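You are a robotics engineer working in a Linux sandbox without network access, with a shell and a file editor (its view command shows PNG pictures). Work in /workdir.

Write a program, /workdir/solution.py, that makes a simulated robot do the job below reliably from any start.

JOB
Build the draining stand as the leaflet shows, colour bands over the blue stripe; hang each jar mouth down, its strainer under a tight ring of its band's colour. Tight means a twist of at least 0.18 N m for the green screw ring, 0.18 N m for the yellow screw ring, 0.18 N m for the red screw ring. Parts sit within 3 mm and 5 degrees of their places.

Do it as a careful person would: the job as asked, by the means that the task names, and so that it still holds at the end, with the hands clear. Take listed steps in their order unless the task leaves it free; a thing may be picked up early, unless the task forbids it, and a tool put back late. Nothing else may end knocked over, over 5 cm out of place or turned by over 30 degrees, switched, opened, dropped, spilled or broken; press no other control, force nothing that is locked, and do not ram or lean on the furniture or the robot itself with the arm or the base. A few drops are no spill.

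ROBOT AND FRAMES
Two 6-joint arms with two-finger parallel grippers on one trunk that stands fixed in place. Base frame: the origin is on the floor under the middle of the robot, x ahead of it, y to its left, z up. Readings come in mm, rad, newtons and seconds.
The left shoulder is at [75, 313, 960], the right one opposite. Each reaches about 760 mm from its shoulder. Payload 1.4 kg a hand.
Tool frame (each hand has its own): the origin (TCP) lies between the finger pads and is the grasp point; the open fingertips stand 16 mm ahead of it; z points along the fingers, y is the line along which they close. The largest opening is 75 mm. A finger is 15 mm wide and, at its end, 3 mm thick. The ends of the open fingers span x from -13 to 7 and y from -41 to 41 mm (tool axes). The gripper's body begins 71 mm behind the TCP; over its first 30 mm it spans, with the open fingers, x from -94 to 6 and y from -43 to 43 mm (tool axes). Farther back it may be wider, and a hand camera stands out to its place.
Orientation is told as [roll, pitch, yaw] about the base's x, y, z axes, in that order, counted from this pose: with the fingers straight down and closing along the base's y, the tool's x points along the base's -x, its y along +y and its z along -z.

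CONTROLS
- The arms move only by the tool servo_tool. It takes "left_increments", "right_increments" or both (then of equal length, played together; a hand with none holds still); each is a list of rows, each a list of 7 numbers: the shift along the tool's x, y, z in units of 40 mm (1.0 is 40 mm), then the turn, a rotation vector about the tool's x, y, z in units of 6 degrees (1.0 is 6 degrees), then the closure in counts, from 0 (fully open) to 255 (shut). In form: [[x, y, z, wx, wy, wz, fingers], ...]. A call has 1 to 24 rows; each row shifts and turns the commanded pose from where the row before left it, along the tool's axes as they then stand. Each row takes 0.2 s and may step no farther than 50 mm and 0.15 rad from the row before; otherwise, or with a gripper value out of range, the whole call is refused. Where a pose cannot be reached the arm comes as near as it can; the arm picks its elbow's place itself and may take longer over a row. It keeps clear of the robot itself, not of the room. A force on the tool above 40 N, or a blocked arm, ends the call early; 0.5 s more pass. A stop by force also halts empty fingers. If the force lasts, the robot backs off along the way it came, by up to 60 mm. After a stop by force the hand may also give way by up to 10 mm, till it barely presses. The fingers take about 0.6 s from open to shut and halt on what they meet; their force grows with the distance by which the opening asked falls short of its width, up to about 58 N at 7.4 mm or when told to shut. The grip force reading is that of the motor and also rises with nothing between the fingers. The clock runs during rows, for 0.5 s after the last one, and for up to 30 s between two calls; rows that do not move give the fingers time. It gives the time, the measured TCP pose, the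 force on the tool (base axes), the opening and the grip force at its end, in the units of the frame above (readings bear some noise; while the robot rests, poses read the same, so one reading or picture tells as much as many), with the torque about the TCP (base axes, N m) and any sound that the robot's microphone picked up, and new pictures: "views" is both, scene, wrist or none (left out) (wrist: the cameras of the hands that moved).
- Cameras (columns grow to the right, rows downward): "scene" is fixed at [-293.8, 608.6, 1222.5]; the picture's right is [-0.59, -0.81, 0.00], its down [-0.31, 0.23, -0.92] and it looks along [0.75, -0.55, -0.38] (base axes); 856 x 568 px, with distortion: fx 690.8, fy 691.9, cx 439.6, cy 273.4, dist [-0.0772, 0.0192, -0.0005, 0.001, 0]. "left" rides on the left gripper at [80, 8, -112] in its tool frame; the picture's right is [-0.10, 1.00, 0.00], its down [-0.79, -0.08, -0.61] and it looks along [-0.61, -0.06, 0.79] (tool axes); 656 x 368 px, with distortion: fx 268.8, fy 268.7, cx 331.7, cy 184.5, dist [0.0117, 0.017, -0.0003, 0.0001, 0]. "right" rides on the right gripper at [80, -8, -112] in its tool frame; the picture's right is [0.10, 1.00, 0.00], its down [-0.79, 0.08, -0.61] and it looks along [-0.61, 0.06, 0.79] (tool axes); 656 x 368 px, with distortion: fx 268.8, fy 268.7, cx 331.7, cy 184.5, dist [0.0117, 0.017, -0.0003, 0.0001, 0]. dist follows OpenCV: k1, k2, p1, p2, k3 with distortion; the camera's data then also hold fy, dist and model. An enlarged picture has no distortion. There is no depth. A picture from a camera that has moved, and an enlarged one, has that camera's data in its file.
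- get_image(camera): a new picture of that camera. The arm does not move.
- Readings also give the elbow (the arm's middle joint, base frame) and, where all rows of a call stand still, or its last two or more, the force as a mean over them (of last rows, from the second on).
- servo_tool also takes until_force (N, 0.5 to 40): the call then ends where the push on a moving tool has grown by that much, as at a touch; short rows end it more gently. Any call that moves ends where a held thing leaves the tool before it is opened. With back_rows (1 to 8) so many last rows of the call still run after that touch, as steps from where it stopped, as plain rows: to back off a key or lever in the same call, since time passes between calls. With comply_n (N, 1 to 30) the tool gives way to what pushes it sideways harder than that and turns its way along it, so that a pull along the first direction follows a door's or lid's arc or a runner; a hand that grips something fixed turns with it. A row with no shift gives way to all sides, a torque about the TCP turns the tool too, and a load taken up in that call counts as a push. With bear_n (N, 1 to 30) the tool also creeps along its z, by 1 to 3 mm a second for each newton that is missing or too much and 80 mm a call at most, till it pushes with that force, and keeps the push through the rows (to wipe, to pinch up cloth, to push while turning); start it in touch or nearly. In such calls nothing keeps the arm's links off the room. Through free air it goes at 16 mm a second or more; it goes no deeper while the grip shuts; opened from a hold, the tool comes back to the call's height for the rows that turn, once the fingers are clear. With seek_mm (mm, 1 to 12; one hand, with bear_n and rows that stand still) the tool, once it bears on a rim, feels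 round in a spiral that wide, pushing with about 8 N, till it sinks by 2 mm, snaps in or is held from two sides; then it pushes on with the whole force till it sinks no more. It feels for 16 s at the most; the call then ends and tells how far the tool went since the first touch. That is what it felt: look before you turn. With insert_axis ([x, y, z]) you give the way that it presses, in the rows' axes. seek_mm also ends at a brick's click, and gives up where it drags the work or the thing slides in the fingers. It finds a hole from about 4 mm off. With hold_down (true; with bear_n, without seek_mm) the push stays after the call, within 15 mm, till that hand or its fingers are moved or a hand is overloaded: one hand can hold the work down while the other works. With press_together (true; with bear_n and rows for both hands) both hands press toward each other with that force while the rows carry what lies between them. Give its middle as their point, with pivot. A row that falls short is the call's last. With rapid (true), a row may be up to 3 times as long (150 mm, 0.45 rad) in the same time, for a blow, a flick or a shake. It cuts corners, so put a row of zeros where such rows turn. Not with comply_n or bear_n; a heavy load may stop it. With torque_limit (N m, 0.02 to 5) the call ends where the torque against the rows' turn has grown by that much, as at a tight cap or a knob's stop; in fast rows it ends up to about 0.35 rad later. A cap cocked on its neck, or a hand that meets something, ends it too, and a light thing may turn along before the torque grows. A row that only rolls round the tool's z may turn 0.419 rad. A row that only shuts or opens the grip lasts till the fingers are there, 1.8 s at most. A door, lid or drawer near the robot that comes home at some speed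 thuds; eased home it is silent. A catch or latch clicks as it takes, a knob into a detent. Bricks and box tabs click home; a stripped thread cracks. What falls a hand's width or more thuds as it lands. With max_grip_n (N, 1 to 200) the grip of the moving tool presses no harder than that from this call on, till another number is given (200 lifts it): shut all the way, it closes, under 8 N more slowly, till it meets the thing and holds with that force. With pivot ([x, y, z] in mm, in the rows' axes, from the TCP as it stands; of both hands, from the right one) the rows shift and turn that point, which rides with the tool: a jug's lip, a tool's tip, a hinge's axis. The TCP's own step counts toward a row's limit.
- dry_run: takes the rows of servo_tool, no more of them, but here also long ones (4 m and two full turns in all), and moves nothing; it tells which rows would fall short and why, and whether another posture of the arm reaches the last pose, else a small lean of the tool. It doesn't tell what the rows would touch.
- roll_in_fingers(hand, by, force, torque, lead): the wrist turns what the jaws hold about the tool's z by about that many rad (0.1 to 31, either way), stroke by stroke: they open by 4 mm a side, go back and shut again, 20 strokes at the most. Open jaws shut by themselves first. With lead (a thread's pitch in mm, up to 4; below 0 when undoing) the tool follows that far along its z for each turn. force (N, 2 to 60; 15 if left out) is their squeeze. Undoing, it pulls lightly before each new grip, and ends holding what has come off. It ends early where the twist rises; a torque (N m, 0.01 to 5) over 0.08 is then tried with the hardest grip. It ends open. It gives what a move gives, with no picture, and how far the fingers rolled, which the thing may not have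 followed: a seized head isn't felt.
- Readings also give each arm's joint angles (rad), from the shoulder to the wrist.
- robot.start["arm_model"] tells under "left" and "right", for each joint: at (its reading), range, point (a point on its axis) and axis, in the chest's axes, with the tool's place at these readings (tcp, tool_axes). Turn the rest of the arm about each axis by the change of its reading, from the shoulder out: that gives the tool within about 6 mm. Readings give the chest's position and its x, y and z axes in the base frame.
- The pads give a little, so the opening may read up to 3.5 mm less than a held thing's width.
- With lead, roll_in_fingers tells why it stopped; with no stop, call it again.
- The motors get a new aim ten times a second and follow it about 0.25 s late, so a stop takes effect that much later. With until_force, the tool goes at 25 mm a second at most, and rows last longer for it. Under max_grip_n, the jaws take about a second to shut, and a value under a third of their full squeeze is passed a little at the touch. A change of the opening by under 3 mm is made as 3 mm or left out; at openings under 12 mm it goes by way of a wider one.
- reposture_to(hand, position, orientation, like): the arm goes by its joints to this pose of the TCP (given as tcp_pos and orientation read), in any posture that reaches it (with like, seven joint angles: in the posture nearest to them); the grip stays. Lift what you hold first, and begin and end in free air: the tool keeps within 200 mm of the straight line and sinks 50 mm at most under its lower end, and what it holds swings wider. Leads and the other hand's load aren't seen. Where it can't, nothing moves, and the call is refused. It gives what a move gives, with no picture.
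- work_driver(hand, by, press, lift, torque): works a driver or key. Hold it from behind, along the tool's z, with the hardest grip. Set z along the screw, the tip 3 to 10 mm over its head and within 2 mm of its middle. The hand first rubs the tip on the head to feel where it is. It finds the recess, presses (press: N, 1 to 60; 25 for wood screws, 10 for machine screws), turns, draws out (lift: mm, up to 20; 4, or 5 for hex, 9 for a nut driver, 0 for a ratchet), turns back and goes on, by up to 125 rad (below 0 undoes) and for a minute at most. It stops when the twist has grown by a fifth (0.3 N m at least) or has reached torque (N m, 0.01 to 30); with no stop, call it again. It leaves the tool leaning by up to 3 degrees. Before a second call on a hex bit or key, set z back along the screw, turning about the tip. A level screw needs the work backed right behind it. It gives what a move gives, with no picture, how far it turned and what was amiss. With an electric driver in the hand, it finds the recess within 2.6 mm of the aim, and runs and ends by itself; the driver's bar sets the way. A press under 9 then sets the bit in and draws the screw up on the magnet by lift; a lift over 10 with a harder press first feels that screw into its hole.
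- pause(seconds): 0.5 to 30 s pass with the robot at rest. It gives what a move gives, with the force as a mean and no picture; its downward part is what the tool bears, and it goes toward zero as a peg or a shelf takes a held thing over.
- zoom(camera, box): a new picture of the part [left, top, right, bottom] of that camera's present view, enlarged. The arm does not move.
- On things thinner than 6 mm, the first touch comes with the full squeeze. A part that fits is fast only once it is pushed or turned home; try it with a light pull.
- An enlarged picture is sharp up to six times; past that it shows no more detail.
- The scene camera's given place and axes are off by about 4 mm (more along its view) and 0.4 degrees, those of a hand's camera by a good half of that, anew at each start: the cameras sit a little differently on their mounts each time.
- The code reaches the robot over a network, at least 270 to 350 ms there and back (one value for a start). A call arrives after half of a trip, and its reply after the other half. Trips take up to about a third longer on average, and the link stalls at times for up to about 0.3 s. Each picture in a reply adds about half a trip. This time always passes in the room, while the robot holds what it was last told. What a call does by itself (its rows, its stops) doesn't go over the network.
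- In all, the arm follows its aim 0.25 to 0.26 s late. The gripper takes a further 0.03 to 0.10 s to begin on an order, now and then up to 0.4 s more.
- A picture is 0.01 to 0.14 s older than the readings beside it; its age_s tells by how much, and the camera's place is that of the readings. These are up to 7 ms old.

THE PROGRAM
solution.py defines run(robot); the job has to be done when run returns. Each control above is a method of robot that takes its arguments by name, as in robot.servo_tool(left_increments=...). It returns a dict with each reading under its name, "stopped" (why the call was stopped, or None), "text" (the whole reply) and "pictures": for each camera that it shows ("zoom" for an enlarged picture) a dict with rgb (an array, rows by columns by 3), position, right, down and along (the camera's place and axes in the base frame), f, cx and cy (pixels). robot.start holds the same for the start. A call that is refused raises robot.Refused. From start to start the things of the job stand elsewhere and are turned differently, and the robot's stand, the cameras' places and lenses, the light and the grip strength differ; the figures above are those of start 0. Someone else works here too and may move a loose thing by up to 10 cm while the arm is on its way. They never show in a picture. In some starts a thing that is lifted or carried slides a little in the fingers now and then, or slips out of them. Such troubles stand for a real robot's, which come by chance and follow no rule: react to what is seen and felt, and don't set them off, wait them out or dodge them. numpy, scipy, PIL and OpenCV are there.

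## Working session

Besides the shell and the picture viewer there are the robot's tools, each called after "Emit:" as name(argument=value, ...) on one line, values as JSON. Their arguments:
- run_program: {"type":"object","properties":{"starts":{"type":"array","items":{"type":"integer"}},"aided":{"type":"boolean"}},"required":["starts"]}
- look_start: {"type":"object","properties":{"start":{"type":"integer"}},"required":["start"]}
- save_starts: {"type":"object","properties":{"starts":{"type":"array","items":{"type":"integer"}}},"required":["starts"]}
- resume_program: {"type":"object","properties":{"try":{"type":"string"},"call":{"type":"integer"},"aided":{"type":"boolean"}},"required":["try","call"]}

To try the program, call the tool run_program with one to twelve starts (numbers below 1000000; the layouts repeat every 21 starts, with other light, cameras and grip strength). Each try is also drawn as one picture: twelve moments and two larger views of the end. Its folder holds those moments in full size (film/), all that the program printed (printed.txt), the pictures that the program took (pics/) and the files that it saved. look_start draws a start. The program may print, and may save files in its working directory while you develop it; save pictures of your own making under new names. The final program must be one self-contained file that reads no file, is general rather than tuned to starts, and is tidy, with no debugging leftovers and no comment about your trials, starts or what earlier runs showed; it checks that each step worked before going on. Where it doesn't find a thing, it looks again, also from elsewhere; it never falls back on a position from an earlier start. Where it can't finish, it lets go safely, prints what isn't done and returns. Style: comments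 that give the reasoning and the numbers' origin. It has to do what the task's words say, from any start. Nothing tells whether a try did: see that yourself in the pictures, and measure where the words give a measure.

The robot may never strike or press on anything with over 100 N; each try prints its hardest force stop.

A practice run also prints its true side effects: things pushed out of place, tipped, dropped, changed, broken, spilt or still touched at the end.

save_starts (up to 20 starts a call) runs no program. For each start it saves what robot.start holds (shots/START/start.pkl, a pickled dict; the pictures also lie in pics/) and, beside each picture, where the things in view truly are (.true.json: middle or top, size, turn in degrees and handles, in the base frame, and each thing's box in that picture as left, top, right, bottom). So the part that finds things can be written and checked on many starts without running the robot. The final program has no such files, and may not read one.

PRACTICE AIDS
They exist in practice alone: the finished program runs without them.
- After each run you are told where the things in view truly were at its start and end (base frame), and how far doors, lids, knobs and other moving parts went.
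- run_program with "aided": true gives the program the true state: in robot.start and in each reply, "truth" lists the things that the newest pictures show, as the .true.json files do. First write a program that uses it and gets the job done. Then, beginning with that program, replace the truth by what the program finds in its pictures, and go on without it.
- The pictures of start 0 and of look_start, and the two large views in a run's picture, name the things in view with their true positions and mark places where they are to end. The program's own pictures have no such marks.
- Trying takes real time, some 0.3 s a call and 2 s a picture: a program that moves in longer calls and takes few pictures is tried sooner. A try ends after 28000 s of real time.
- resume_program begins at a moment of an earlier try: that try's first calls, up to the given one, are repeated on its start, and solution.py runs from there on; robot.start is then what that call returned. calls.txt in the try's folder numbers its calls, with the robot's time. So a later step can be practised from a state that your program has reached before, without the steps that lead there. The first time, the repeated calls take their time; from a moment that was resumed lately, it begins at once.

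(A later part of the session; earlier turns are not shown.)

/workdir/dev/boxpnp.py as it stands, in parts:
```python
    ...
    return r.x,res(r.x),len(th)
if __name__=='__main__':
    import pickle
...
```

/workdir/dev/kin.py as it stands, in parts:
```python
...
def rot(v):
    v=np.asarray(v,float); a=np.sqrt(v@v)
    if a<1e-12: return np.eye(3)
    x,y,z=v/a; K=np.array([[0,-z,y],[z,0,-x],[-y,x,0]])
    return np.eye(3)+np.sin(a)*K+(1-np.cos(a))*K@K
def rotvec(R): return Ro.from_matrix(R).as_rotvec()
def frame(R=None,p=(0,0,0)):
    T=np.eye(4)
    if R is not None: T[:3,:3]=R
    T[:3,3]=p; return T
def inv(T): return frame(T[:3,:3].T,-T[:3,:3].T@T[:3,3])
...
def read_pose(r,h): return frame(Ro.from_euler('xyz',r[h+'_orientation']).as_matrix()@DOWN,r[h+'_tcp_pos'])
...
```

Emit:
run_program(starts=[0,8,9,14], aided=true)

```text
start 0: the program ran to its end; ended at 249 s after 60 calls; force stops 0; side effects: none; picture: runs/005_start0/film.png
truly, at the start (base frame, mm): drip dish middle [540.0, 90.0, 746.0], turned -90.0 degrees; holed bar middle [513.0, 490.0, 765.0], turned -2.0 degrees; stand leg middle [599.0, 377.0, 785.0], turned -92.0 degrees; stand leg middle [597.0, 317.0, 785.0], turned -92.0 degrees; sprouting jar middle [425.0, 72.0, 786.0], turned -129.0 degrees; mesh strainer middle [556.0, -284.0, 751.0], turned -175.0 degrees; sprouting jar middle [646.0, -256.0, 796.0], turned 46.0 degrees; mesh strainer middle [780.0, -371.0, 741.0], turned 47.0 degrees; sprouting jar middle [644.0, -43.0, 762.0], turned 4.0 degrees; mesh strainer middle [430.0, -221.0, 751.0], turned -97.0 degrees; green screw ring middle [341.0, 226.0, 743.0], turned -156.0 degrees; yellow screw ring middle [409.0, 383.0, 753.0], turned -92.0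 degrees; red screw ring middle [499.0, 380.0, 753.0], turned -92.0 degrees; draining stand parts board middle [510.0, 410.0, 748.0], turned -92.0 degrees; draining stand parts board middle [508.0, -247.0, 740.0], turned -88.0 degrees
truly, at the end (base frame, mm): drip dish middle [540.0, 90.0, 746.0], turned -90.0 degrees; holed bar middle [513.0, 490.0, 765.0], turned -2.0 degrees; stand leg middle [599.0, 377.0, 785.0], turned -92.0 degrees; stand leg middle [597.0, 317.0, 785.0], turned -92.0 degrees; sprouting jar middle [425.0, 72.0, 786.0], turned -129.0 degrees; mesh strainer middle [556.0, -284.0, 751.0], turned -175.0 degrees; sprouting jar middle [646.0, -256.0, 796.0], turned 46.0 degrees; mesh strainer middle [780.0, -371.0, 741.0], turned 47.0 degrees; sprouting jar middle [644.0, -43.0, 762.0], turned 4.0 degrees; mesh strainer middle [430.0, -221.0, 751.0], turned -97.0 degrees; green screw ring middle [341.0, 226.0, 743.0], turned -156.0 degrees; yellow screw ring middle [409.0, 383.0, 753.0], turned -92.0 degrees; red screw ring middle [499.0, 380.0, 753.0], turned -92.0 degrees; draining stand parts board middle [510.0, 410.0, 748.0], turned -92.0 degrees; draining stand parts board middle [508.0, -247.0, 740.0], turned -88.0 degrees
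began 09:35:48
ended 09:40:50 301.88147926330566

start 8: the program ran to its end; ended at 241 s after 59 calls; force stops 0; side effects: none; picture: runs/005_start8/film.png
truly, at the start (base frame, mm): drip dish middle [538.0, 42.0, 746.0], turned -94.0 degrees; holed bar middle [511.0, 448.0, 765.0], turned 1.0 degrees; stand leg middle [604.0, 340.0, 785.0], turned -89.0 degrees; stand leg middle [605.0, 280.0, 785.0], turned -89.0 degrees; sprouting jar middle [639.0, -201.0, 796.0], turned 98.0 degrees; mesh strainer middle [358.0, -262.0, 751.0], turned 42.0 degrees; sprouting jar middle [413.0, -53.0, 786.0], turned -115.0 degrees; mesh strainer middle [360.0, 85.0, 741.0], turned -155.0 degrees; sprouting jar middle [387.0, -153.0, 796.0], turned -128.0 degrees; mesh strainer middle [456.0, -226.0, 751.0], turned -91.0 degrees; green screw ring middle [419.0, 165.0, 743.0], turned 0.0 degrees; yellow screw ring middle [414.0, 335.0, 753.0], turned -89.0 degrees; red screw ring middle [504.0, 337.0, 753.0], turned -89.0 degrees; draining stand parts board middle [497.0, -269.0, 740.0], turned -95.0 degrees; draining stand parts board middle [513.0, 368.0, 748.0], turned -89.0 degrees
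truly, at the end (base frame, mm): drip dish middle [538.0, 42.0, 746.0], turned -94.0 degrees; holed bar middle [511.0, 448.0, 765.0], turned 1.0 degrees; stand leg middle [604.0, 340.0, 785.0], turned -89.0 degrees; stand leg middle [605.0, 280.0, 785.0], turned -89.0 degrees; sprouting jar middle [639.0, -201.0, 796.0], turned 98.0 degrees; mesh strainer middle [358.0, -262.0, 751.0], turned 42.0 degrees; sprouting jar middle [413.0, -53.0, 786.0], turned -115.0 degrees; mesh strainer middle [360.0, 85.0, 741.0], turned -155.0 degrees; sprouting jar middle [387.0, -153.0, 796.0], turned -128.0 degrees; mesh strainer middle [456.0, -226.0, 751.0], turned -91.0 degrees; green screw ring middle [419.0, 165.0, 743.0], turned 0.0 degrees; yellow screw ring middle [414.0, 335.0, 753.0], turned -89.0 degrees; red screw ring middle [504.0, 337.0, 753.0], turned -89.0 degrees; draining stand parts board middle [497.0, -269.0, 740.0], turned -95.0 degrees; draining stand parts board middle [513.0, 368.0, 748.0], turned -89.0 degrees
began 09:35:47
ended 09:40:41 293.1777923107147

start 9: the program ran to its end; ended at 244 s after 60 calls; force stops 0; side effects: none; picture: runs/005_start9/film.png
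truly, at the start (base frame, mm): drip dish middle [490.0, 140.0, 746.0], turned -90.0 degrees; holed bar middle [456.0, 564.0, 765.0], turned 6.0 degrees; stand leg middle [557.0, 464.0, 785.0], turned -84.0 degrees; stand leg middle [563.0, 404.0, 785.0], turned -84.0 degrees; sprouting jar middle [535.0, -85.0, 796.0], turned -44.0 degrees; mesh strainer middle [621.0, -82.0, 751.0], turned 19.0 degrees; sprouting jar middle [373.0, -33.0, 796.0], turned -175.0 degrees; mesh strainer middle [321.0, 152.0, 741.0], turned -40.0 degrees; sprouting jar middle [409.0, -348.0, 762.0], turned 0.0 degrees; mesh strainer middle [314.0, 72.0, 741.0], turned 89.0 degrees; green screw ring middle [604.0, 184.0, 743.0], turned 40.0 degrees; yellow screw ring middle [368.0, 445.0, 753.0], turned -84.0 degrees; red screw ring middle [457.0, 454.0, 753.0], turned -84.0 degrees; draining stand parts board middle [493.0, -155.0, 740.0], turned -91.0 degrees; napkin middle [631.0, -444.0, 757.0], its own corners [[739.0, -446.0, 741.0], [641.0, -408.0, 735.0], [521.0, -418.0, 736.0], [610.0, -502.0, 736.0]], 16% lying open; draining stand parts board middle [464.0, 485.0, 748.0], turned -84.0 degrees
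truly, at the end (base frame, mm): drip dish middle [490.0, 140.0, 746.0], turned -90.0 degrees; holed bar middle [456.0, 564.0, 765.0], turned 6.0 degrees; stand leg middle [557.0, 464.0, 785.0], turned -84.0 degrees; stand leg middle [563.0, 404.0, 785.0], turned -84.0 degrees; sprouting jar middle [535.0, -85.0, 796.0], turned -44.0 degrees; mesh strainer middle [621.0, -82.0, 751.0], turned 19.0 degrees; sprouting jar middle [373.0, -33.0, 796.0], turned -175.0 degrees; mesh strainer middle [321.0, 152.0, 741.0], turned -40.0 degrees; sprouting jar middle [409.0, -348.0, 762.0], turned 0.0 degrees; mesh strainer middle [314.0, 72.0, 741.0], turned 89.0 degrees; green screw ring middle [604.0, 184.0, 743.0], turned 40.0 degrees; yellow screw ring middle [368.0, 445.0, 753.0], turned -84.0 degrees; red screw ring middle [457.0, 454.0, 753.0], turned -84.0 degrees; draining stand parts board middle [493.0, -155.0, 740.0], turned -91.0 degrees; napkin middle [631.0, -444.0, 757.0], its own corners [[739.0, -446.0, 741.0], [641.0, -408.0, 735.0], [521.0, -418.0, 736.0], [610.0, -502.0, 736.0]], 16% lying open; draining stand parts board middle [464.0, 485.0, 748.0], turned -84.0 degrees
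began 09:35:47
ended 09:40:43 295.2761435508728

start 14: the program ran to its end; ended at 235 s after 58 calls; force stops 0; side effects: none; picture: runs/005_start14/film.png
truly, at the start (base frame, mm): drip dish middle [540.0, 40.0, 746.0], turned -90.0 degrees; holed bar middle [525.0, 433.0, 765.0], turned -5.0 degrees; stand leg middle [606.0, 316.0, 785.0], turned -95.0 degrees; stand leg middle [601.0, 256.0, 785.0], turned -95.0 degrees; sprouting jar middle [656.0, -223.0, 796.0], turned 176.0 degrees; mesh strainer middle [650.0, -86.0, 741.0], turned 123.0 degrees; sprouting jar middle [441.0, -450.0, 790.0], turned -51.0 degrees; mesh strainer middle [367.0, -198.0, 751.0], turned -109.0 degrees; sprouting jar middle [744.0, -335.0, 762.0], turned 93.0 degrees; mesh strainer middle [434.0, -348.0, 751.0], turned -175.0 degrees; green screw ring middle [438.0, -72.0, 743.0], turned 50.0 degrees; yellow screw ring middle [416.0, 331.0, 753.0], turned -95.0 degrees; red screw ring middle [506.0, 324.0, 753.0], turned -95.0 degrees; draining stand parts board middle [512.0, -275.0, 740.0], turned -86.0 degrees; draining stand parts board middle [518.0, 353.0, 748.0], turned -95.0 degrees
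truly, at the end (base frame, mm): drip dish middle [540.0, 40.0, 746.0], turned -90.0 degrees; holed bar middle [525.0, 433.0, 765.0], turned -5.0 degrees; stand leg middle [606.0, 316.0, 785.0], turned -95.0 degrees; stand leg middle [601.0, 256.0, 785.0], turned -95.0 degrees; sprouting jar middle [656.0, -223.0, 796.0], turned 176.0 degrees; mesh strainer middle [650.0, -86.0, 741.0], turned 123.0 degrees; sprouting jar middle [441.0, -450.0, 790.0], turned -51.0 degrees; mesh strainer middle [367.0, -198.0, 751.0], turned -109.0 degrees; sprouting jar middle [744.0, -335.0, 762.0], turned 93.0 degrees; mesh strainer middle [434.0, -348.0, 751.0], turned -175.0 degrees; green screw ring middle [438.0, -72.0, 743.0], turned 50.0 degrees; yellow screw ring middle [416.0, 331.0, 753.0], turned -95.0 degrees; red screw ring middle [506.0, 324.0, 753.0], turned -95.0 degrees; draining stand parts board middle [512.0, -275.0, 740.0], turned -86.0 degrees; draining stand parts board middle [518.0, 353.0, 748.0], turned -95.0 degrees
began 09:35:48
ended 09:40:35 286.2268531322479
```

```bash
cd /workdir; cat > dev/sheet.py <<'EOF'
import numpy as np
from PIL import Image
def sheet(ims,path,cols=3,scale=1):
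    ims=[Image.fromarray(m) if isinstance(m,np.ndarray) else (Image.open(m) if isinstance(m,str) else m) for m in ims]
    w=int(max(m.width for m in ims)*scale); h=int(max(m.height for m in ims)*scale)
    W=Image.new('RGB',(w*cols,h*((len(ims)+cols-1)//cols)))
    for i,m in enumerate(ims): W.paste(m.resize((int(m.width*scale),int(m.height*scale)),Image.LANCZOS) if scale!=1 else m,(w*(i%cols),h*(i//cols)))
    W.save(path)
EOF
cd dev; python3 -c "
import pickle; from sheet import *
L=pickle.load(open('../runs/005_start0/log.pkl','rb'))
sheet([r['pictures'][r['hand']]['rgb'] for r in L[1:46:4]],'../view/a.png')
print(L[1]['truth'] if 0 else [ (t['name'],t.get('box')) for t in L[1]['truth']])
"
```

```text
[('drip dish', None), ('holed bar', None), ('stand leg', None), ('stand leg', None), ('sprouting jar', None), ('mesh strainer', None), ('sprouting jar', None), ('mesh strainer', None), ('sprouting jar', None), ('mesh strainer', None), ('green screw ring', None), ('yellow screw ring', None), ('red screw ring', None), ('draining stand parts board', None), ('draining stand parts board', None)]
```

View /workdir/view/a.png

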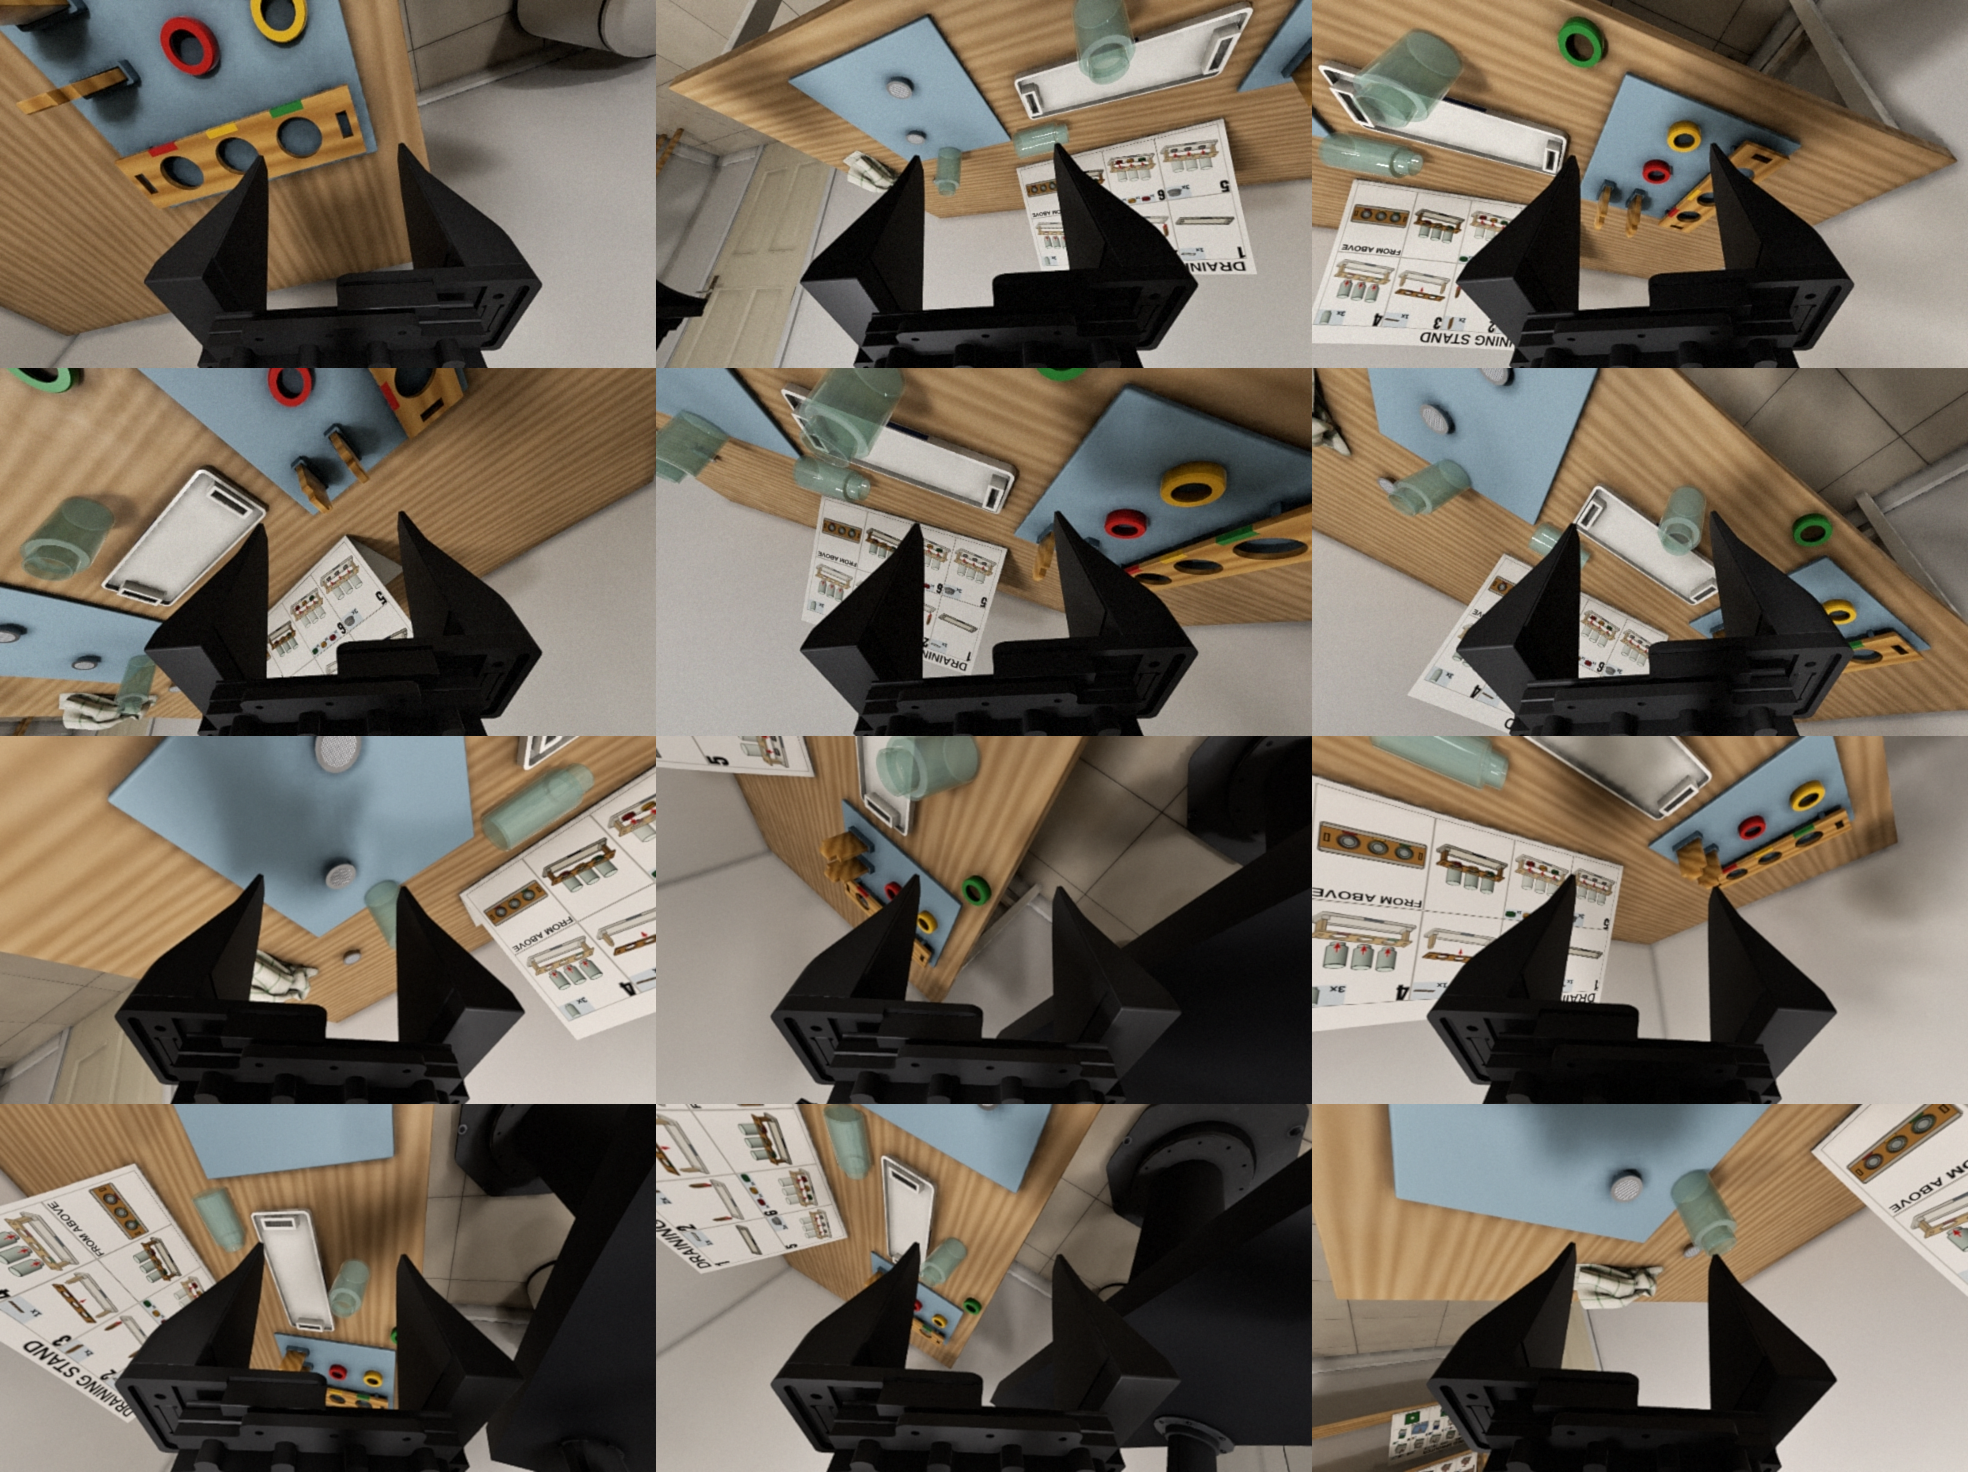

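```bash
cd /workdir/dev; python3 -c "
from PIL import Image, ImageDraw
def crop(f,box,s,step=20):
    im=Image.open(f).crop(box); im=im.resize((im.width*s,im.height*s),Image.BICUBIC); d=ImageDraw.Draw(im)
    for x in range((box[0]//step+1)*step,box[2],step): d.line([((x-box[0]+.5)*s,0),((x-box[0]+.5)*s,8)],fill='cyan'); d.text(((x-box[0])*s,8),str(x),fill='cyan')
    for y in range((box[1]//step+1)*step,box[3],step): d.line([(0,(y-box[1]+.5)*s),(8,(y-box[1]+.5)*s)],fill='cyan'); d.text((10,(y-box[1])*s),str(y),fill='cyan')
    return im
from sheet import *
sheet([crop('../runs/003_start0/z_f.png',(140,320,360,530),4),crop('../runs/003_start0/z_e.png',(450,15,670,235),4)],'../view/a.png',2)
"
```

```text
(no output)
```

View /workdir/view/a.png

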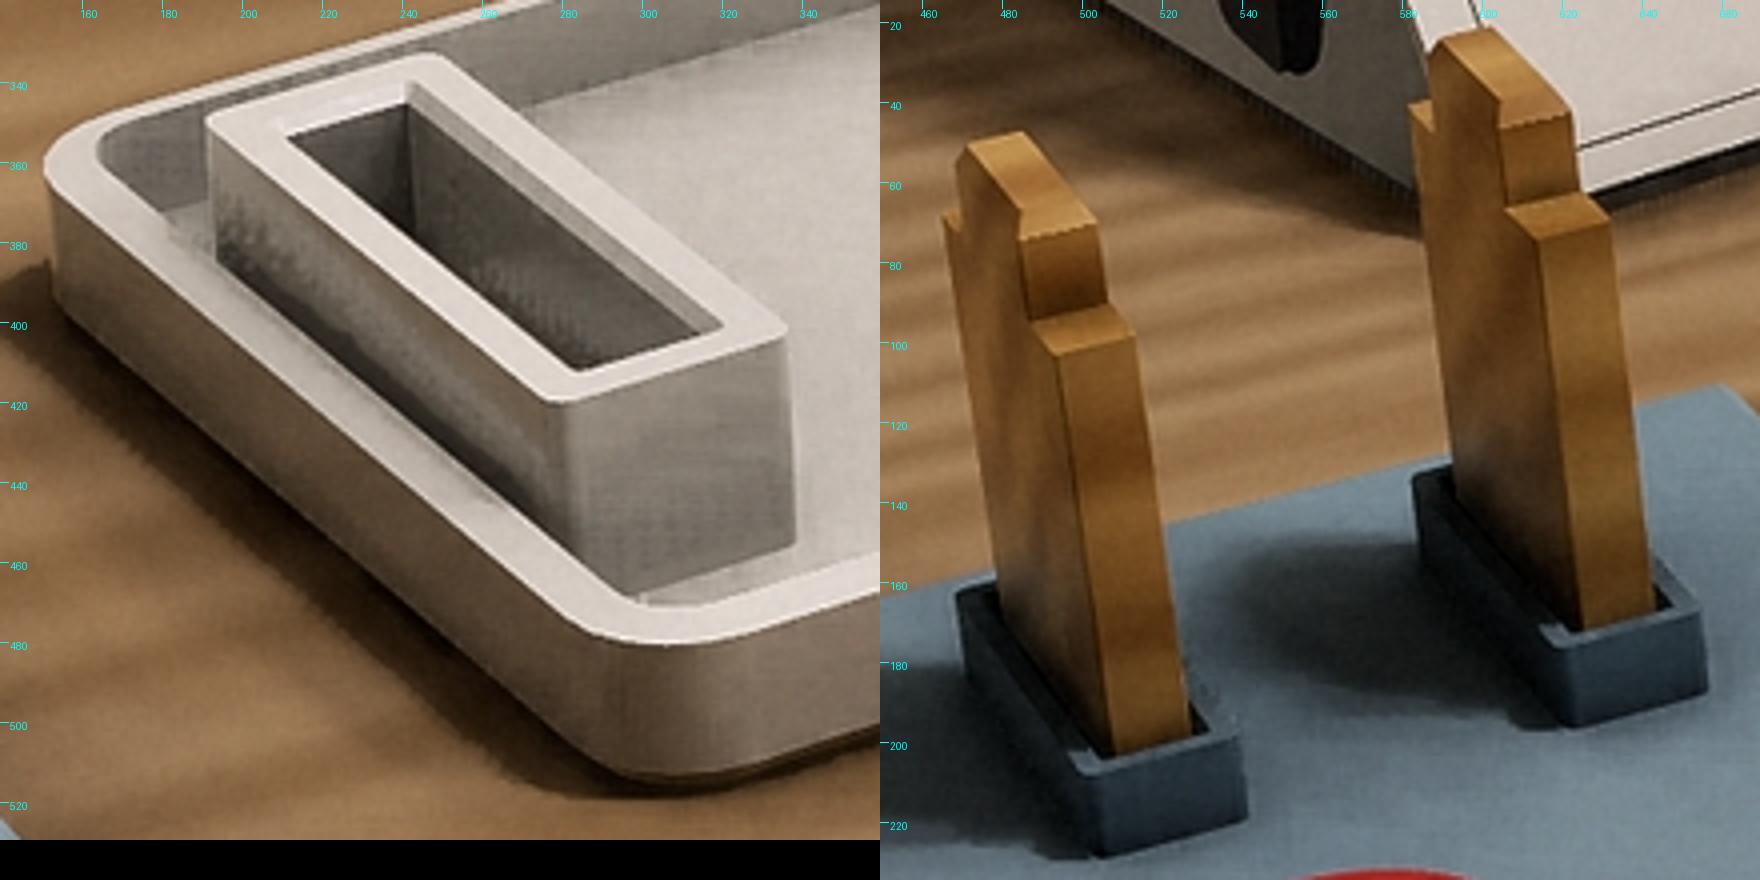

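```bash
cd /workdir/dev; cat > meas.py <<'EOF'
import json, numpy as np
np.set_printoptions(precision=1,suppress=True)
def ray(c,u,v): return np.array(c['along'])+np.array(c['right'])*(u-c['cx'])/c['f']+np.array(c['down'])*(v-c['cy'])/c['f']
def onz(c,u,v,z):
    d=ray(c,u,v); p=np.array(c['position']); return p+d*(z-p[2])/d[2]
def onplane(c,u,v,p0,n):
    d=ray(c,u,v); p=np.array(c['position']); return p+d*((p0-p)@n)/(d@n)
def loc(p,o,yaw):
    a=np.radians(yaw); d=p-np.array(o); return np.array([d[0]*np.cos(a)+d[1]*np.sin(a),-d[0]*np.sin(a)+d[1]*np.cos(a),d[2]])
f=json.load(open('../runs/003_start0/pics/006_zoom.json')); e=json.load(open('../runs/003_start0/pics/005_zoom.json')); g=json.load(open('../runs/003_start0/pics/007_zoom.json'))
print(f['f'],e['f'],g['f'])
D=lambda x,y:(140+x/4-.5,320+y/4-.5)
for n,(x,y),z in [('sock out',(200,115),758),('sock out',(437,49),758),('sock out',(795,330),758),('sock out',(560,408),758),('in top',(270,126),758),('in top',(412,80),758),('in top',(727,327),758),('in top',(578,373),758),('in low',(408,102),756),('rim',(200,295),749),('rim',(520,565),749),('rim',(850,598),749),('rim in',(850,562),749),('rim in',(520,530),749),('foot',(300,510),735)]:
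    print(n,loc(onz(f,*D(x,y),z),[540,90,735],-90))
p=onz(f,*D(790,330),758); print('sock foot',onplane(f,*D(796,543),p,np.array([1.,0,0])))
print('rim top/foot',onplane(f,*D(850,598),np.array([486,0,0]),np.array([1.,0,0])),onplane(f,*D(850,722),np.array([486,0,0]),np.array([1.,0,0])),onplane(f,*D(850,738),np.array([486,0,0]),np.array([1.,0,0])))
for u,v in((610,394),(612,415),(700,368)): print('stripe',loc(onplane(f,u,v,np.array([486,0,0]),np.array([1.,0,0])),[540,90,735],-90))
L=lambda x,y:(450+(x-880)/4-.5,15+y/4-.5)
a=np.radians(-92); n=np.array([np.cos(a),np.sin(a),0]); o=np.array([599,377,745.])
for x,y in[(1057,357),(1030,322),(1020,240),(1020,210),(968,143),(955,165),(961,228),(942,218),(1114,755)]:
    print('leg',loc(onplane(e,*L(x,y),o-5*n,n),o,-92))
for x,y in[(1085,778),(1243,730),(952,593),(1080,755)]: print('holder',loc(onz(e,*L(x,y),757),o,-92))
p=onz(e,*L(1243,730),757); print(onplane(e,*L(1248,820),p,np.array([1.,0,0])))
for nme,(u,v) in dict(c1=(168,199),c2=(330,161),c3=(484,431),c4=(285,494),s1=(335,448),s2=(411,424),s3=(419,435),s4=(341,462),t1=(221,193),t2=(284,179),t3=(288,187),t4=(225,202),g1=(409,341),g2=(430,335),g3=(452,371),g4=(429,378),y1=(368,266),y4=(386,299),r1=(332,202),r4=(348,230)).items(): print(nme,loc(onz(e,u,v,769),[513,490,765],-2))
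for u,v in[(283,398),(410,367),(340,417),(352,350),(249,317),(368,289),(219,246),(331,220)]: print('hole',loc(onz(e,u,v,769),[513,490,765],-2))
for u,v in[(597,347),(666,339),(578,350),(688,340),(585,350),(681,338)]: print('ring',onz(e,u,v,761))
for u,v in[(491,1021-569),(600,1022-569),(503,1021-569),(588,1019-569)]: print('str',onz(g,u,v,758))
for u,v in[(499,1055-569),(591,1055-569)]: print('str',onz(g,u,v,745))
for u,v in[(179,629-569),(273,629-569),(184,629-569),(268,629-569)]: print('neck',onz(g,u,v,847))
print('shoulder',onplane(g,292,673-569,np.array([646,-256,0]),np.array([.73,-.68,0])),onplane(g,272,629-569,np.array([646,-256,0]),np.array([.73,-.68,0])),onplane(g,284,862-569,np.array([646,-256,0]),np.array([.73,-.68,0])))
EOF
python3 meas.py
```

```text
3260.7 1906.6 3258.4
sock out [-125.7   32.2   23. ]
sock out [-105.    31.7   23. ]
sock out [-105.5  -28.5   23. ]
sock out [-126.1  -29.2   23. ]
in top [-122.1   27.1   23. ]
in top [-109.3   27.8   23. ]
in top [-109.5  -24.9   23. ]
in top [-122.3  -24.9   23. ]
in low [-109.6   28.2   21. ]
rim [-132.4   20.2   14. ]
rim [-132.9  -34.5   14. ]
rim [-115.3  -53.9   14. ]
rim in [-112.6  -48.9   14. ]
rim in [-130.3  -29.5   14. ]
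foot [-131.2    7.4    0. ]
sock foot [511.8 196.4 739.7]
rim top/foot [486.  205.4 749.1] [486.  206.  738.7] [486.  206.1 737.3]
stripe [-22.8 -54.   11.1]
stripe [-22.3 -54.    3.4]
stripe [ 11.8 -54.    9.9]
leg [ -5.  -58.3  84.1]
leg [ -5.  -47.7  84.4]
leg [ -5.  -48.8  95.5]
leg [ -5.  -50.9 100.2]
leg [ -5.  -30.1 101. ]
leg [ -5.  -21.7  95. ]
leg [ -5.  -19.9  85.9]
leg [ -5.  -10.7  83.7]
leg [ -5.  -57.4  30.6]
holder [ -1.6 -26.1  12. ]
holder [ 18.5 -24.9  12. ]
holder [-1.2 33.1 12. ]
holder [ -0.4 -19.9  12. ]
[573.4 360.3 744.4]
c1 [143.1  28.4   4. ]
c2 [140.3 -46.3   4. ]
c3 [-136.  -44.    4.]
c4 [-133.9   29.8    4. ]
s1 [-114.3    7.6    4. ]
s2 [-114.8  -21.2    4. ]
s3 [-124.2  -21.9    4. ]
s4 [-125.1    7.7    4. ]
t1 [135.    5.8   4. ]
t2 [133.  -22.9   4. ]
t3 [123.  -22.8   4. ]
t4 [124.1   5.9   4. ]
g1 [-52.7 -36.2   4. ]
g2 [-53.  -44.9   4. ]
g3 [-86.1 -45.1   4. ]
g4 [-85.9 -35.8   4. ]
y1 [ 21.9 -37.    4. ]
y4 [-12.2 -36.6   4. ]
r1 [ 94.6 -37.2   4. ]
r4 [ 61.6 -37.2   4. ]
hole [-67.   17.3   4. ]
hole [-73.2 -31.4   4. ]
hole [-93.9   1.1   4. ]
hole [-46.1 -14.4   4. ]
hole [ 6.3 16.7  4. ]
hole [  1.1 -32.1   4. ]
hole [80.  16.2  4. ]
hole [ 76.3 -32.8   4. ]
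ring [419.3 388.6 761. ]
ring [407.5 361.9 761. ]
ring [421.9 396.1 761. ]
ring [401.  354.5 761. ]
ring [420.1 393.6 761. ]
ring [404.3 356.3 761. ]
str [ 438.1 -211.8  758. ]
str [ 414.3 -242.7  758. ]
str [ 435.6 -215.2  758. ]
str [ 418.7 -241.2  758. ]
str [ 435.3 -214.3  745. ]
str [ 415.6 -241.   745. ]
neck [ 651.8 -247.3  847. ]
neck [ 629.4 -277.9  847. ]
neck [ 650.6 -248.9  847. ]
neck [ 630.6 -276.3  847. ]
shoulder [ 621.6 -282.2  829.6] [ 627.6 -275.7  847.8] [ 621.  -282.8  748. ]
```

```bash
cd /workdir/dev; cat > eng.py <<'EOF'
"""first edge-fitting engine, used for measuring the parts and the arm's error"""
import numpy as np, cv2
from kin import *
def poly(pts,step=4,closed=True,margin=1.0):
    pts=np.array(pts,float); P=[];T=[]
    for a,b in zip(pts,np.roll(pts,-1,0) if closed else pts[1:]):
        L=np.linalg.norm(b-a); t=(b-a)/L
        n=max(1,int(round((L-2*margin)/step)))
        s=margin+(np.arange(n)+.5)/n*(L-2*margin)
        P.append(a+s[:,None]*t); T.append(np.tile(t,(n,1)))
    return np.vstack(P),np.vstack(T)
def rect(cx,cy,a,b,z,step=4,margin=1): 
    P=[];T=[]
    for p,q in(((-1,-1),(1,-1)),((1,-1),(1,1)),((1,1),(-1,1)),((-1,1),(-1,-1))):
        p=np.array([cx+p[0]*a,cy+p[1]*b,z]);q=np.array([cx+q[0]*a,cy+q[1]*b,z])
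        x=poly([p,q],step,False,margin); P.append(x[0]);T.append(x[1])
    return np.vstack(P),np.vstack(T)
def circ(cx,cy,r,z,n=36):
    a=np.arange(n)*2*np.pi/n
    return np.c_[cx+r*np.cos(a),cy+r*np.sin(a),np.full(n,z)],np.c_[-np.sin(a),np.cos(a),0*a]
def sil(r,z0,z1,eye,n=8):
    d=np.hypot(*eye[:2])
    if d<r*1.05: return np.zeros((0,3)),np.zeros((0,3))
    a=np.arctan2(eye[1],eye[0])+np.array([-1,1])*np.arccos(r/d); z=z0+(np.arange(n)+.5)/n*(z1-z0)
    P=np.array([[r*np.cos(x),r*np.sin(x),zz] for x in a for zz in z]); return P,np.tile([0,0,1.],(len(P),1))
def cat(l): return np.vstack([x[0] for x in l]),np.vstack([x[1] for x in l])
def sbox(p,c,h): 
    d=np.abs(p-c)-h; return np.linalg.norm(np.maximum(d,0),axis=-1)+np.minimum(d.max(-1),0)
def scyl(p,r,z0,z1,c=(0,0)):
    a=np.hypot(p[...,0]-c[0],p[...,1]-c[1])-r; b=np.abs(p[...,2]-(z0+z1)/2)-(z1-z0)/2
    return np.hypot(np.maximum(a,0),np.maximum(b,0))+np.minimum(np.maximum(a,b),0)
def edges(kind,eye):
    if kind=='board': return rect(0,0,134,149,9.5,10,5)
    if kind=='dish': return cat([rect(0,0,141,54,14,8,10)]+[rect(s*124,0,10.5,30.5,23,5,2) for s in(-1,1)])
    if kind=='bar': return cat([rect(0,0,138,37,4,8)]+[circ(x,0,25,4,20) for x in(-74,0,74)])
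    if kind=='ring': return cat([circ(0,0,15,8,20),sil(23,-7,6,eye,3)])
    if kind=='strainer': return circ(0,0,19,6.5,20)
    if kind=='leg': return cat([poly([(x,y,-25),(x,y,24)],6,False) for x in(-5,5) for y in(-25,25)])
    return np.zeros((0,3)),np.zeros((0,3))
def sdf(kind,p):
    if kind=='board': return sbox(p,(0,0,4.5),(133,148,4.5))
    if kind=='dish': return np.minimum(sbox(p,(124,0,11),(10,30,11)),sbox(p,(-124,0,11),(10,30,11)))
    if kind=='bar': return sbox(p,(0,0,0),(138,37,4))
    if kind=='ring': return scyl(p,22.5,-8,8)
    if kind=='strainer': return scyl(p,16,-6.5,6.5)
    if kind=='leg': return sbox(p,(0,0,0),(5,25,40))
    if kind=='jar': return scyl(p,29,-51,51)
KINDS={'drip dish':'dish','holed bar':'bar','stand leg':'leg','sprouting jar':'jar','mesh strainer':'strainer','draining stand parts board':'board'}
def from_truth(tr):
    o=[]
    for t in tr:
        k='ring' if 'ring' in t['name'] else KINDS.get(t['name'])
        if not k: continue
        c=np.array(t['centre'],float)
        if k in('dish','board'): c[2]=735
        R=rot([0,0,np.radians(t['yaw'])])@rot([np.radians(t['tilt']),0,0])
        if t['tilt'] and k!='jar': continue
        o.append([k,frame(R,c)])
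    return o
class View:
    def __init__(s,p,blur=.7):
        s.rgb=p['rgb']; s.h,s.w=s.rgb.shape[:2]
        R=Ro.from_matrix(np.array([p['right'],p['down'],p['along']]).T).as_matrix()
        s.T=frame(R,p['position']); s.f=np.array([p['f'],p.get('fy',p['f'])]); s.c=np.array([p['cx'],p['cy']]); s.d=p.get('dist',np.zeros(5))
        s.im=cv2.GaussianBlur(s.rgb.astype(np.float32),(0,0),blur)
    def pix(s,X):
        z=np.maximum(X[...,2],1e-3); x=X[...,0]/z;y=X[...,1]/z;d=s.d;r2=np.minimum(x*x+y*y,4);k=1+d[0]*r2+d[1]*r2*r2
        return np.stack([x*k+2*d[2]*x*y+d[3]*(r2+2*x*x),y*k+d[2]*(r2+2*y*y)+2*d[3]*x*y],-1)*s.f+s.c
    def proj(s,P,T=None):
        T=s.T if T is None else T
        return s.pix((P-T[:3,3])@T[:3,:3])
    def search(s,u,n,R,mask=None,step=.5):
        o=np.arange(-R-step*2,R+step*2.1,step); t=np.c_[-n[:,1],n[:,0]]
        pr=0
        for k in(-1.5,0,1.5):
            g=(u[:,None]+n[:,None]*o[None,:,None]+t[:,None]*k).astype(np.float32)
            pr=pr+cv2.remap(s.im,g[...,0],g[...,1],cv2.INTER_CUBIC,borderMode=cv2.BORDER_REPLICATE)/3
        gr=np.linalg.norm(pr[:,2:]-pr[:,:-2],axis=-1)/(2*step); o=o[1:-1]
        pk=(gr[:,1:-1]>=gr[:,2:])&(gr[:,1:-1]>=gr[:,:-2])
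        sc=pk*np.sqrt(gr[:,1:-1])*np.exp(-.5*(o[1:-1]/(R*.7))**2)
        i=sc.argmax(1)+1; a=np.arange(len(u)); l,m,r=gr[a,i-1],gr[a,i],gr[a,i+1]
        off=o[i]+step*.5*(l-r)/np.minimum(l-2*m+r,-1e-6)
        return off,np.where(sc.max(1)>0,m,0)
def visible(P,eye,things,skip=None):
    d=eye-P; d/=np.linalg.norm(d,axis=1)[:,None]
    S=P[:,None]+d[:,None]*np.array([2,4,7,10,14,19,25,32,40,50,60,70,80,95,110,130,150])[None,:,None]
    ok=np.ones(len(P),bool)
    for k,T in things: ok&=sdf(k,(S-T[:3,3])@T[:3,:3]).min(1)>-.2
    return ok
def wp(T,P): return P@T[:3,:3].T+T[:3,3]
def nudge(T,x,about=None):
    c=T[:3,3] if about is None else about; R=rot(x[3:]); return frame(R@T[:3,:3],c+R@(T[:3,3]-c)+x[:3])
EOF
cat > cal1.py <<'EOF'
import pickle,sys
from eng import *
from sheet import sheet
from scipy.optimize import least_squares
np.set_printoptions(precision=2,suppress=True,linewidth=200)
def gmask(L,h):
    m=np.median([r['pictures'][h]['rgb'].max(2) for r in L[1:] if r['hand']==h],0)
    m=np.percentile([r['pictures'][h]['rgb'].max(2) for r in L[1:] if r['hand']==h],85,axis=0)
    return cv2.dilate((m<75).astype(np.uint8),np.ones((9,9)))>0
def samples(v,T,things,mask):
    P=[];Tn=[];I=[]
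    for i,(k,O) in enumerate(things):
        p,t=edges(k,wp(inv(O),T[:3,3])); P.append(wp(O,p)); Tn.append(t@O[:3,:3].T); I+=[i]*len(p)
    P=np.vstack(P);Tn=np.vstack(Tn);I=np.array(I)
    u=v.proj(P,T); ok=(u>4).all(1)&(u<[v.w-4,v.h-4]).all(1)&(((P-T[:3,3])@T[:3,2])>30)
    ui=np.clip(u.astype(int),0,[v.w-1,v.h-1]); ok&=~mask[ui[:,1],ui[:,0]]
    P,Tn,I,u=P[ok],Tn[ok],I[ok],u[ok]
    ok=visible(P,T[:3,3],things); P,Tn,I,u=P[ok],Tn[ok],I[ok],u[ok]
    t=v.proj(P+Tn*.1,T)-u; t/=np.linalg.norm(t,axis=1)[:,None]+1e-9
    return P,I,u,np.c_[t[:,1],-t[:,0]]
def coarse(v,things,mask):
    g=np.linalg.norm(np.dstack([cv2.Sobel(v.im,-1,1,0),cv2.Sobel(v.im,-1,0,1)]),axis=2)/8
    gx=cv2.Sobel(v.im,-1,1,0)/8; gy=cv2.Sobel(v.im,-1,0,1)/8
    xx=(gx*gx).sum(2);yy=(gy*gy).sum(2);xy=(gx*gy).sum(2); n=xx+yy+60
    A=cv2.GaussianBlur(np.dstack([(xx-yy)/n,2*xy/n])*~mask[...,None],(0,0),2.5)
    P,I,u,nn=samples(v,v.T,things,mask); a=np.c_[nn[:,0]**2-nn[:,1]**2,2*nn[:,0]*nn[:,1]]
    tcp=wp(v.T,np.array([0,0,138.]))
    best=(-1,0); 
    def sc(w):
        T=nudge(v.T,np.r_[0,0,0,w],tcp); u=v.proj(P,T).round().astype(int); ok=(u>=0).all(1)&(u<[v.w,v.h]).all(1)
        return (A[u[ok,1],u[ok,0]]*a[ok]).sum()
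    G=np.radians(np.arange(-6,6.1,1)); ws=[np.array([x,y,z]) for x in G for y in G for z in G]
    s=np.array([sc(w) for w in ws])
    return [nudge(v.T,np.r_[0,0,0,ws[i]],tcp) for i in np.argsort(-s)[:5]]
def refine(v,T,things,mask,Rs=(12,9,6,4,3,2,2)):
    for R in Rs:
        P,I,u,n=samples(v,T,things,mask); off,st=v.search(u,n,R); ok=st>4
        P,I,n,tg=P[ok],I[ok],n[ok],(u+n*off[:,None])[ok]
        f=lambda x:((v.proj(P,nudge(T,x))-tg)*n).sum(1)
        r=least_squares(f,np.zeros(6),loss='cauchy',f_scale=R/4,x_scale=[1,1,1,.003,.003,.003],max_nfev=8); T=nudge(T,r.x)
    e=f(np.zeros(6)); return T,(P,I,n,tg),np.mean(np.abs(e)<.7)*ok.mean()
if __name__=='__main__':
  for s in sys.argv[1:]:
    L=pickle.load(open(f'../runs/005_start{s}/log.pkl','rb')); things=from_truth(L[0]['truth']); out=[]; ims=[]
    M={h:gmask(L,h) for h in('left','right')}
    for r in L[1:]:
        h=r['hand']; v=View(r['pictures'][h])
        try: T,obs,q=max((refine(v,T0,things,M[h]) for T0 in coarse(v,things,M[h])),key=lambda x:x[2])
        except Exception as e: print(e); continue
        tcp=read_pose(r,h); true=T@inv(v.T)@tcp
        print(h,len(obs[0]),'%.2f'%q,'dp',true[:3,3]-tcp[:3,3],'dw',np.degrees(rotvec(true[:3,:3]@tcp[:3,:3].T)),'dw tool',np.degrees(rotvec(tcp[:3,:3].T@true[:3,:3])))
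        out.append((r,T,q,len(obs[0])))
        im=v.rgb.copy()
        for x in v.proj(obs[0],T): cv2.circle(im,tuple((x*16).astype(int)),10,(255,0,255),-1,cv2.LINE_AA,4)
        ims.append(im)
    pickle.dump((out,things,M),open(f'cal1_{s}.pkl','wb')); sheet(ims[::8],'../view/a.png')
EOF
time python3 cal1.py 0
```

```text
left 245 0.64 dp [-0.86  3.13  2.66] dw [ 0.19 -2.16  1.82] dw tool [ 2.1  -0.79 -1.73]
left 210 0.86 dp [-1.71  1.55  4.07] dw [-1.65 -0.83  1.66] dw tool [-0.53 -1.8  -1.63]
left 188 0.86 dp [-3.05 -2.34  3.57] dw [-2.02 -0.06  1.8 ] dw tool [-0.12 -1.58 -2.19]
left 178 0.89 dp [-1.83 -2.57  1.72] dw [-1.95 -0.64  1.44] dw tool [-0.14 -1.92 -1.61]
left 303 0.82 dp [-4.31 -3.38  3.85] dw [-1.98  0.06  1.41] dw tool [ 1.02 -0.64 -2.12]
left 291 0.82 dp [-5.09 -3.48  4.65] dw [-1.74 -0.01  1.24] dw tool [ 1.17 -0.41 -1.74]
left 232 0.85 dp [-1.57  0.6   4.34] dw [-1.88 -0.74  1.34] dw tool [-1.77 -0.83 -1.44]
left 214 0.68 dp [-4.8   3.13  4.22] dw [-1.04 -2.24  1.15] dw tool [ 1.92 -1.35 -1.39]
left 392 0.71 dp [-4.7   1.8   4.44] dw [-1.84 -2.45  1.37] dw tool [ 2.25 -1.53 -1.97]
left 309 0.80 dp [-2.87  0.03  4.55] dw [-1.01 -1.97  1.38] dw tool [ 1.76 -1.26 -1.46]
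left 202 0.85 dp [-3.38 -1.36  5.47] dw [-1.49 -0.49  2.  ] dw tool [ 0.31 -1.33 -2.14]
left 375 0.70 dp [-1.33  2.09  3.2 ] dw [-0.81 -2.18  1.5 ] dw tool [ 1.54 -1.67 -1.59]
left 362 0.85 dp [-1.1   2.49  3.52] dw [-1.61 -1.82  1.61] dw tool [-0.03 -2.05 -2.08]
left 243 0.81 dp [0.75 0.21 1.85] dw [-0.64 -2.11  2.04] dw tool [ 2.08 -0.77 -2.03]
left 264 0.81 dp [-0.8  -0.71  3.7 ] dw [-0.25 -2.1   1.42] dw tool [ 1.98  0.02 -1.6 ]
left 271 0.84 dp [-2.62  3.09  2.36] dw [-1.93 -2.01  1.97] dw tool [-1.77 -2.1  -2.02]
left 356 0.79 dp [-2.83  1.7   5.92] dw [-1.71 -1.27  1.11] dw tool [ 1.34 -1.15 -1.63]
left 306 0.68 dp [-1.44  2.83  2.81] dw [-1.41 -2.63  1.59] dw tool [ 1.81 -2.36 -1.61]
left 187 0.81 dp [-9.54 -0.83  9.85] dw [-1.47 -0.44  2.15] dw tool [-0.8  -1.27 -2.17]
left 242 0.70 dp [-4.86  2.41  5.02] dw [-1.28 -1.95  1.38] dw tool [ 1.56 -1.52 -1.61]
left 342 0.82 dp [-2.14 -2.59  5.17] dw [-1.51 -0.26  1.72] dw tool [ 1.24  0.32 -1.91]
left 285 0.75 dp [-4.71 -3.41  3.43] dw [-1.8  -0.74  1.31] dw tool [ 1.4  -0.17 -1.87]
left 401 0.84 dp [-0.02  4.8   1.78] dw [-0.06 -2.46  1.56] dw tool [ 0.06 -2.42 -1.62]
right 315 0.73 dp [0.81 3.53 4.33] dw [-0.89 -2.51  0.07] dw tool [ 2.22 -1.49 -0.05]
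right 131 0.85 dp [ 0.77 -2.62  5.69] dw [-1.64 -2.32  0.29] dw tool [-0.25 -2.56 -1.25]
right 55 1.00 dp [-1.56 -2.8   0.63] dw [-2.63 -2.72  1.52] dw tool [-3.44 -1.67 -1.4 ]
right 253 0.80 dp [ 3.46 -0.19  4.69] dw [-0.85 -2.7   0.27] dw tool [ 0.82 -2.7  -0.35]
right 300 0.79 dp [1.04 5.99 4.19] dw [-0.41 -2.6  -0.12] dw tool [ 2.27 -1.21 -0.57]
right 272 0.80 dp [-6.5   8.87  7.28] dw [ 1.01 -1.77 -0.07] dw tool [ 2.   -0.37  0.09]
right 127 0.94 dp [ 1.5  -2.54  2.22] dw [-1.84 -2.86  0.91] dw tool [-1.54 -3.06 -0.79]
right 230 0.75 dp [-0.2   4.47  2.48] dw [ 0.58 -3.14  0.13] dw tool [ 1.42 -2.85 -0.34]
right 263 0.74 dp [ 2.18 -0.51  5.21] dw [-1.22 -2.37  0.39] dw tool [ 2.54 -0.63 -0.65]
right 357 0.71 dp [-0.63  5.61  3.47] dw [-0.25 -2.61 -0.53] dw tool [ 1.71 -1.9  -0.79]
right 353 0.74 dp [2.81 4.2  4.34] dw [-0.5  -2.86  0.4 ] dw tool [ 0.94 -2.74 -0.43]
right 166 0.92 dp [-0.62  4.59  4.24] dw [-0.76 -2.87  0.37] dw tool [ 2.95 -0.13 -0.47]
right 110 0.82 dp [-3.78 -0.63  7.91] dw [-1.39 -2.84 -0.2 ] dw tool [-2.48 -1.92 -0.48]
right 346 0.79 dp [-0.82  8.49  7.83] dw [ 0.12 -2.29 -0.06] dw tool [ 2.19 -0.66  0.06]
right 404 0.76 dp [2.88 5.37 2.88] dw [-0.48 -3.16  0.51] dw tool [ 1.28 -2.94 -0.47]
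right 384 0.76 dp [0.04 1.78 8.42] dw [-1.01 -2.14 -0.05] dw tool [ 2.11 -1.03 -0.29]
right 481 0.76 dp [-2.56  2.5   7.6 ] dw [-0.94 -2.37 -0.35] dw tool [ 2.37  0.71 -0.72]
right 313 0.83 dp [-1.93  1.79  6.31] dw [-0.59 -2.41 -0.17] dw tool [ 2.1   1.02 -0.87]
right 476 0.74 dp [0.51 4.77 6.93] dw [-0.21 -2.82 -0.23] dw tool [ 0.75 -2.73 -0.11]
right 410 0.75 dp [1.97 5.84 7.54] dw [-0.31 -2.67  0.03] dw tool [ 1.31 -2.32 -0.34]
right 284 0.78 dp [-0.    2.62  7.93] dw [-0.73 -2.41  0.32] dw tool [ 2.4  -0.5  -0.64]
right 93 0.81 dp [-1.75 -0.31  8.75] dw [-1.1  -2.71  0.11] dw tool [-1.9  -2.22 -0.12]
right 216 0.80 dp [ 0.86 -6.86 -2.3 ] dw [-1.23 -2.51  0.61] dw tool [ 1.21 -2.53 -0.57]
real	0m37.027s
user	0m36.187s
sys	0m0.545s
```

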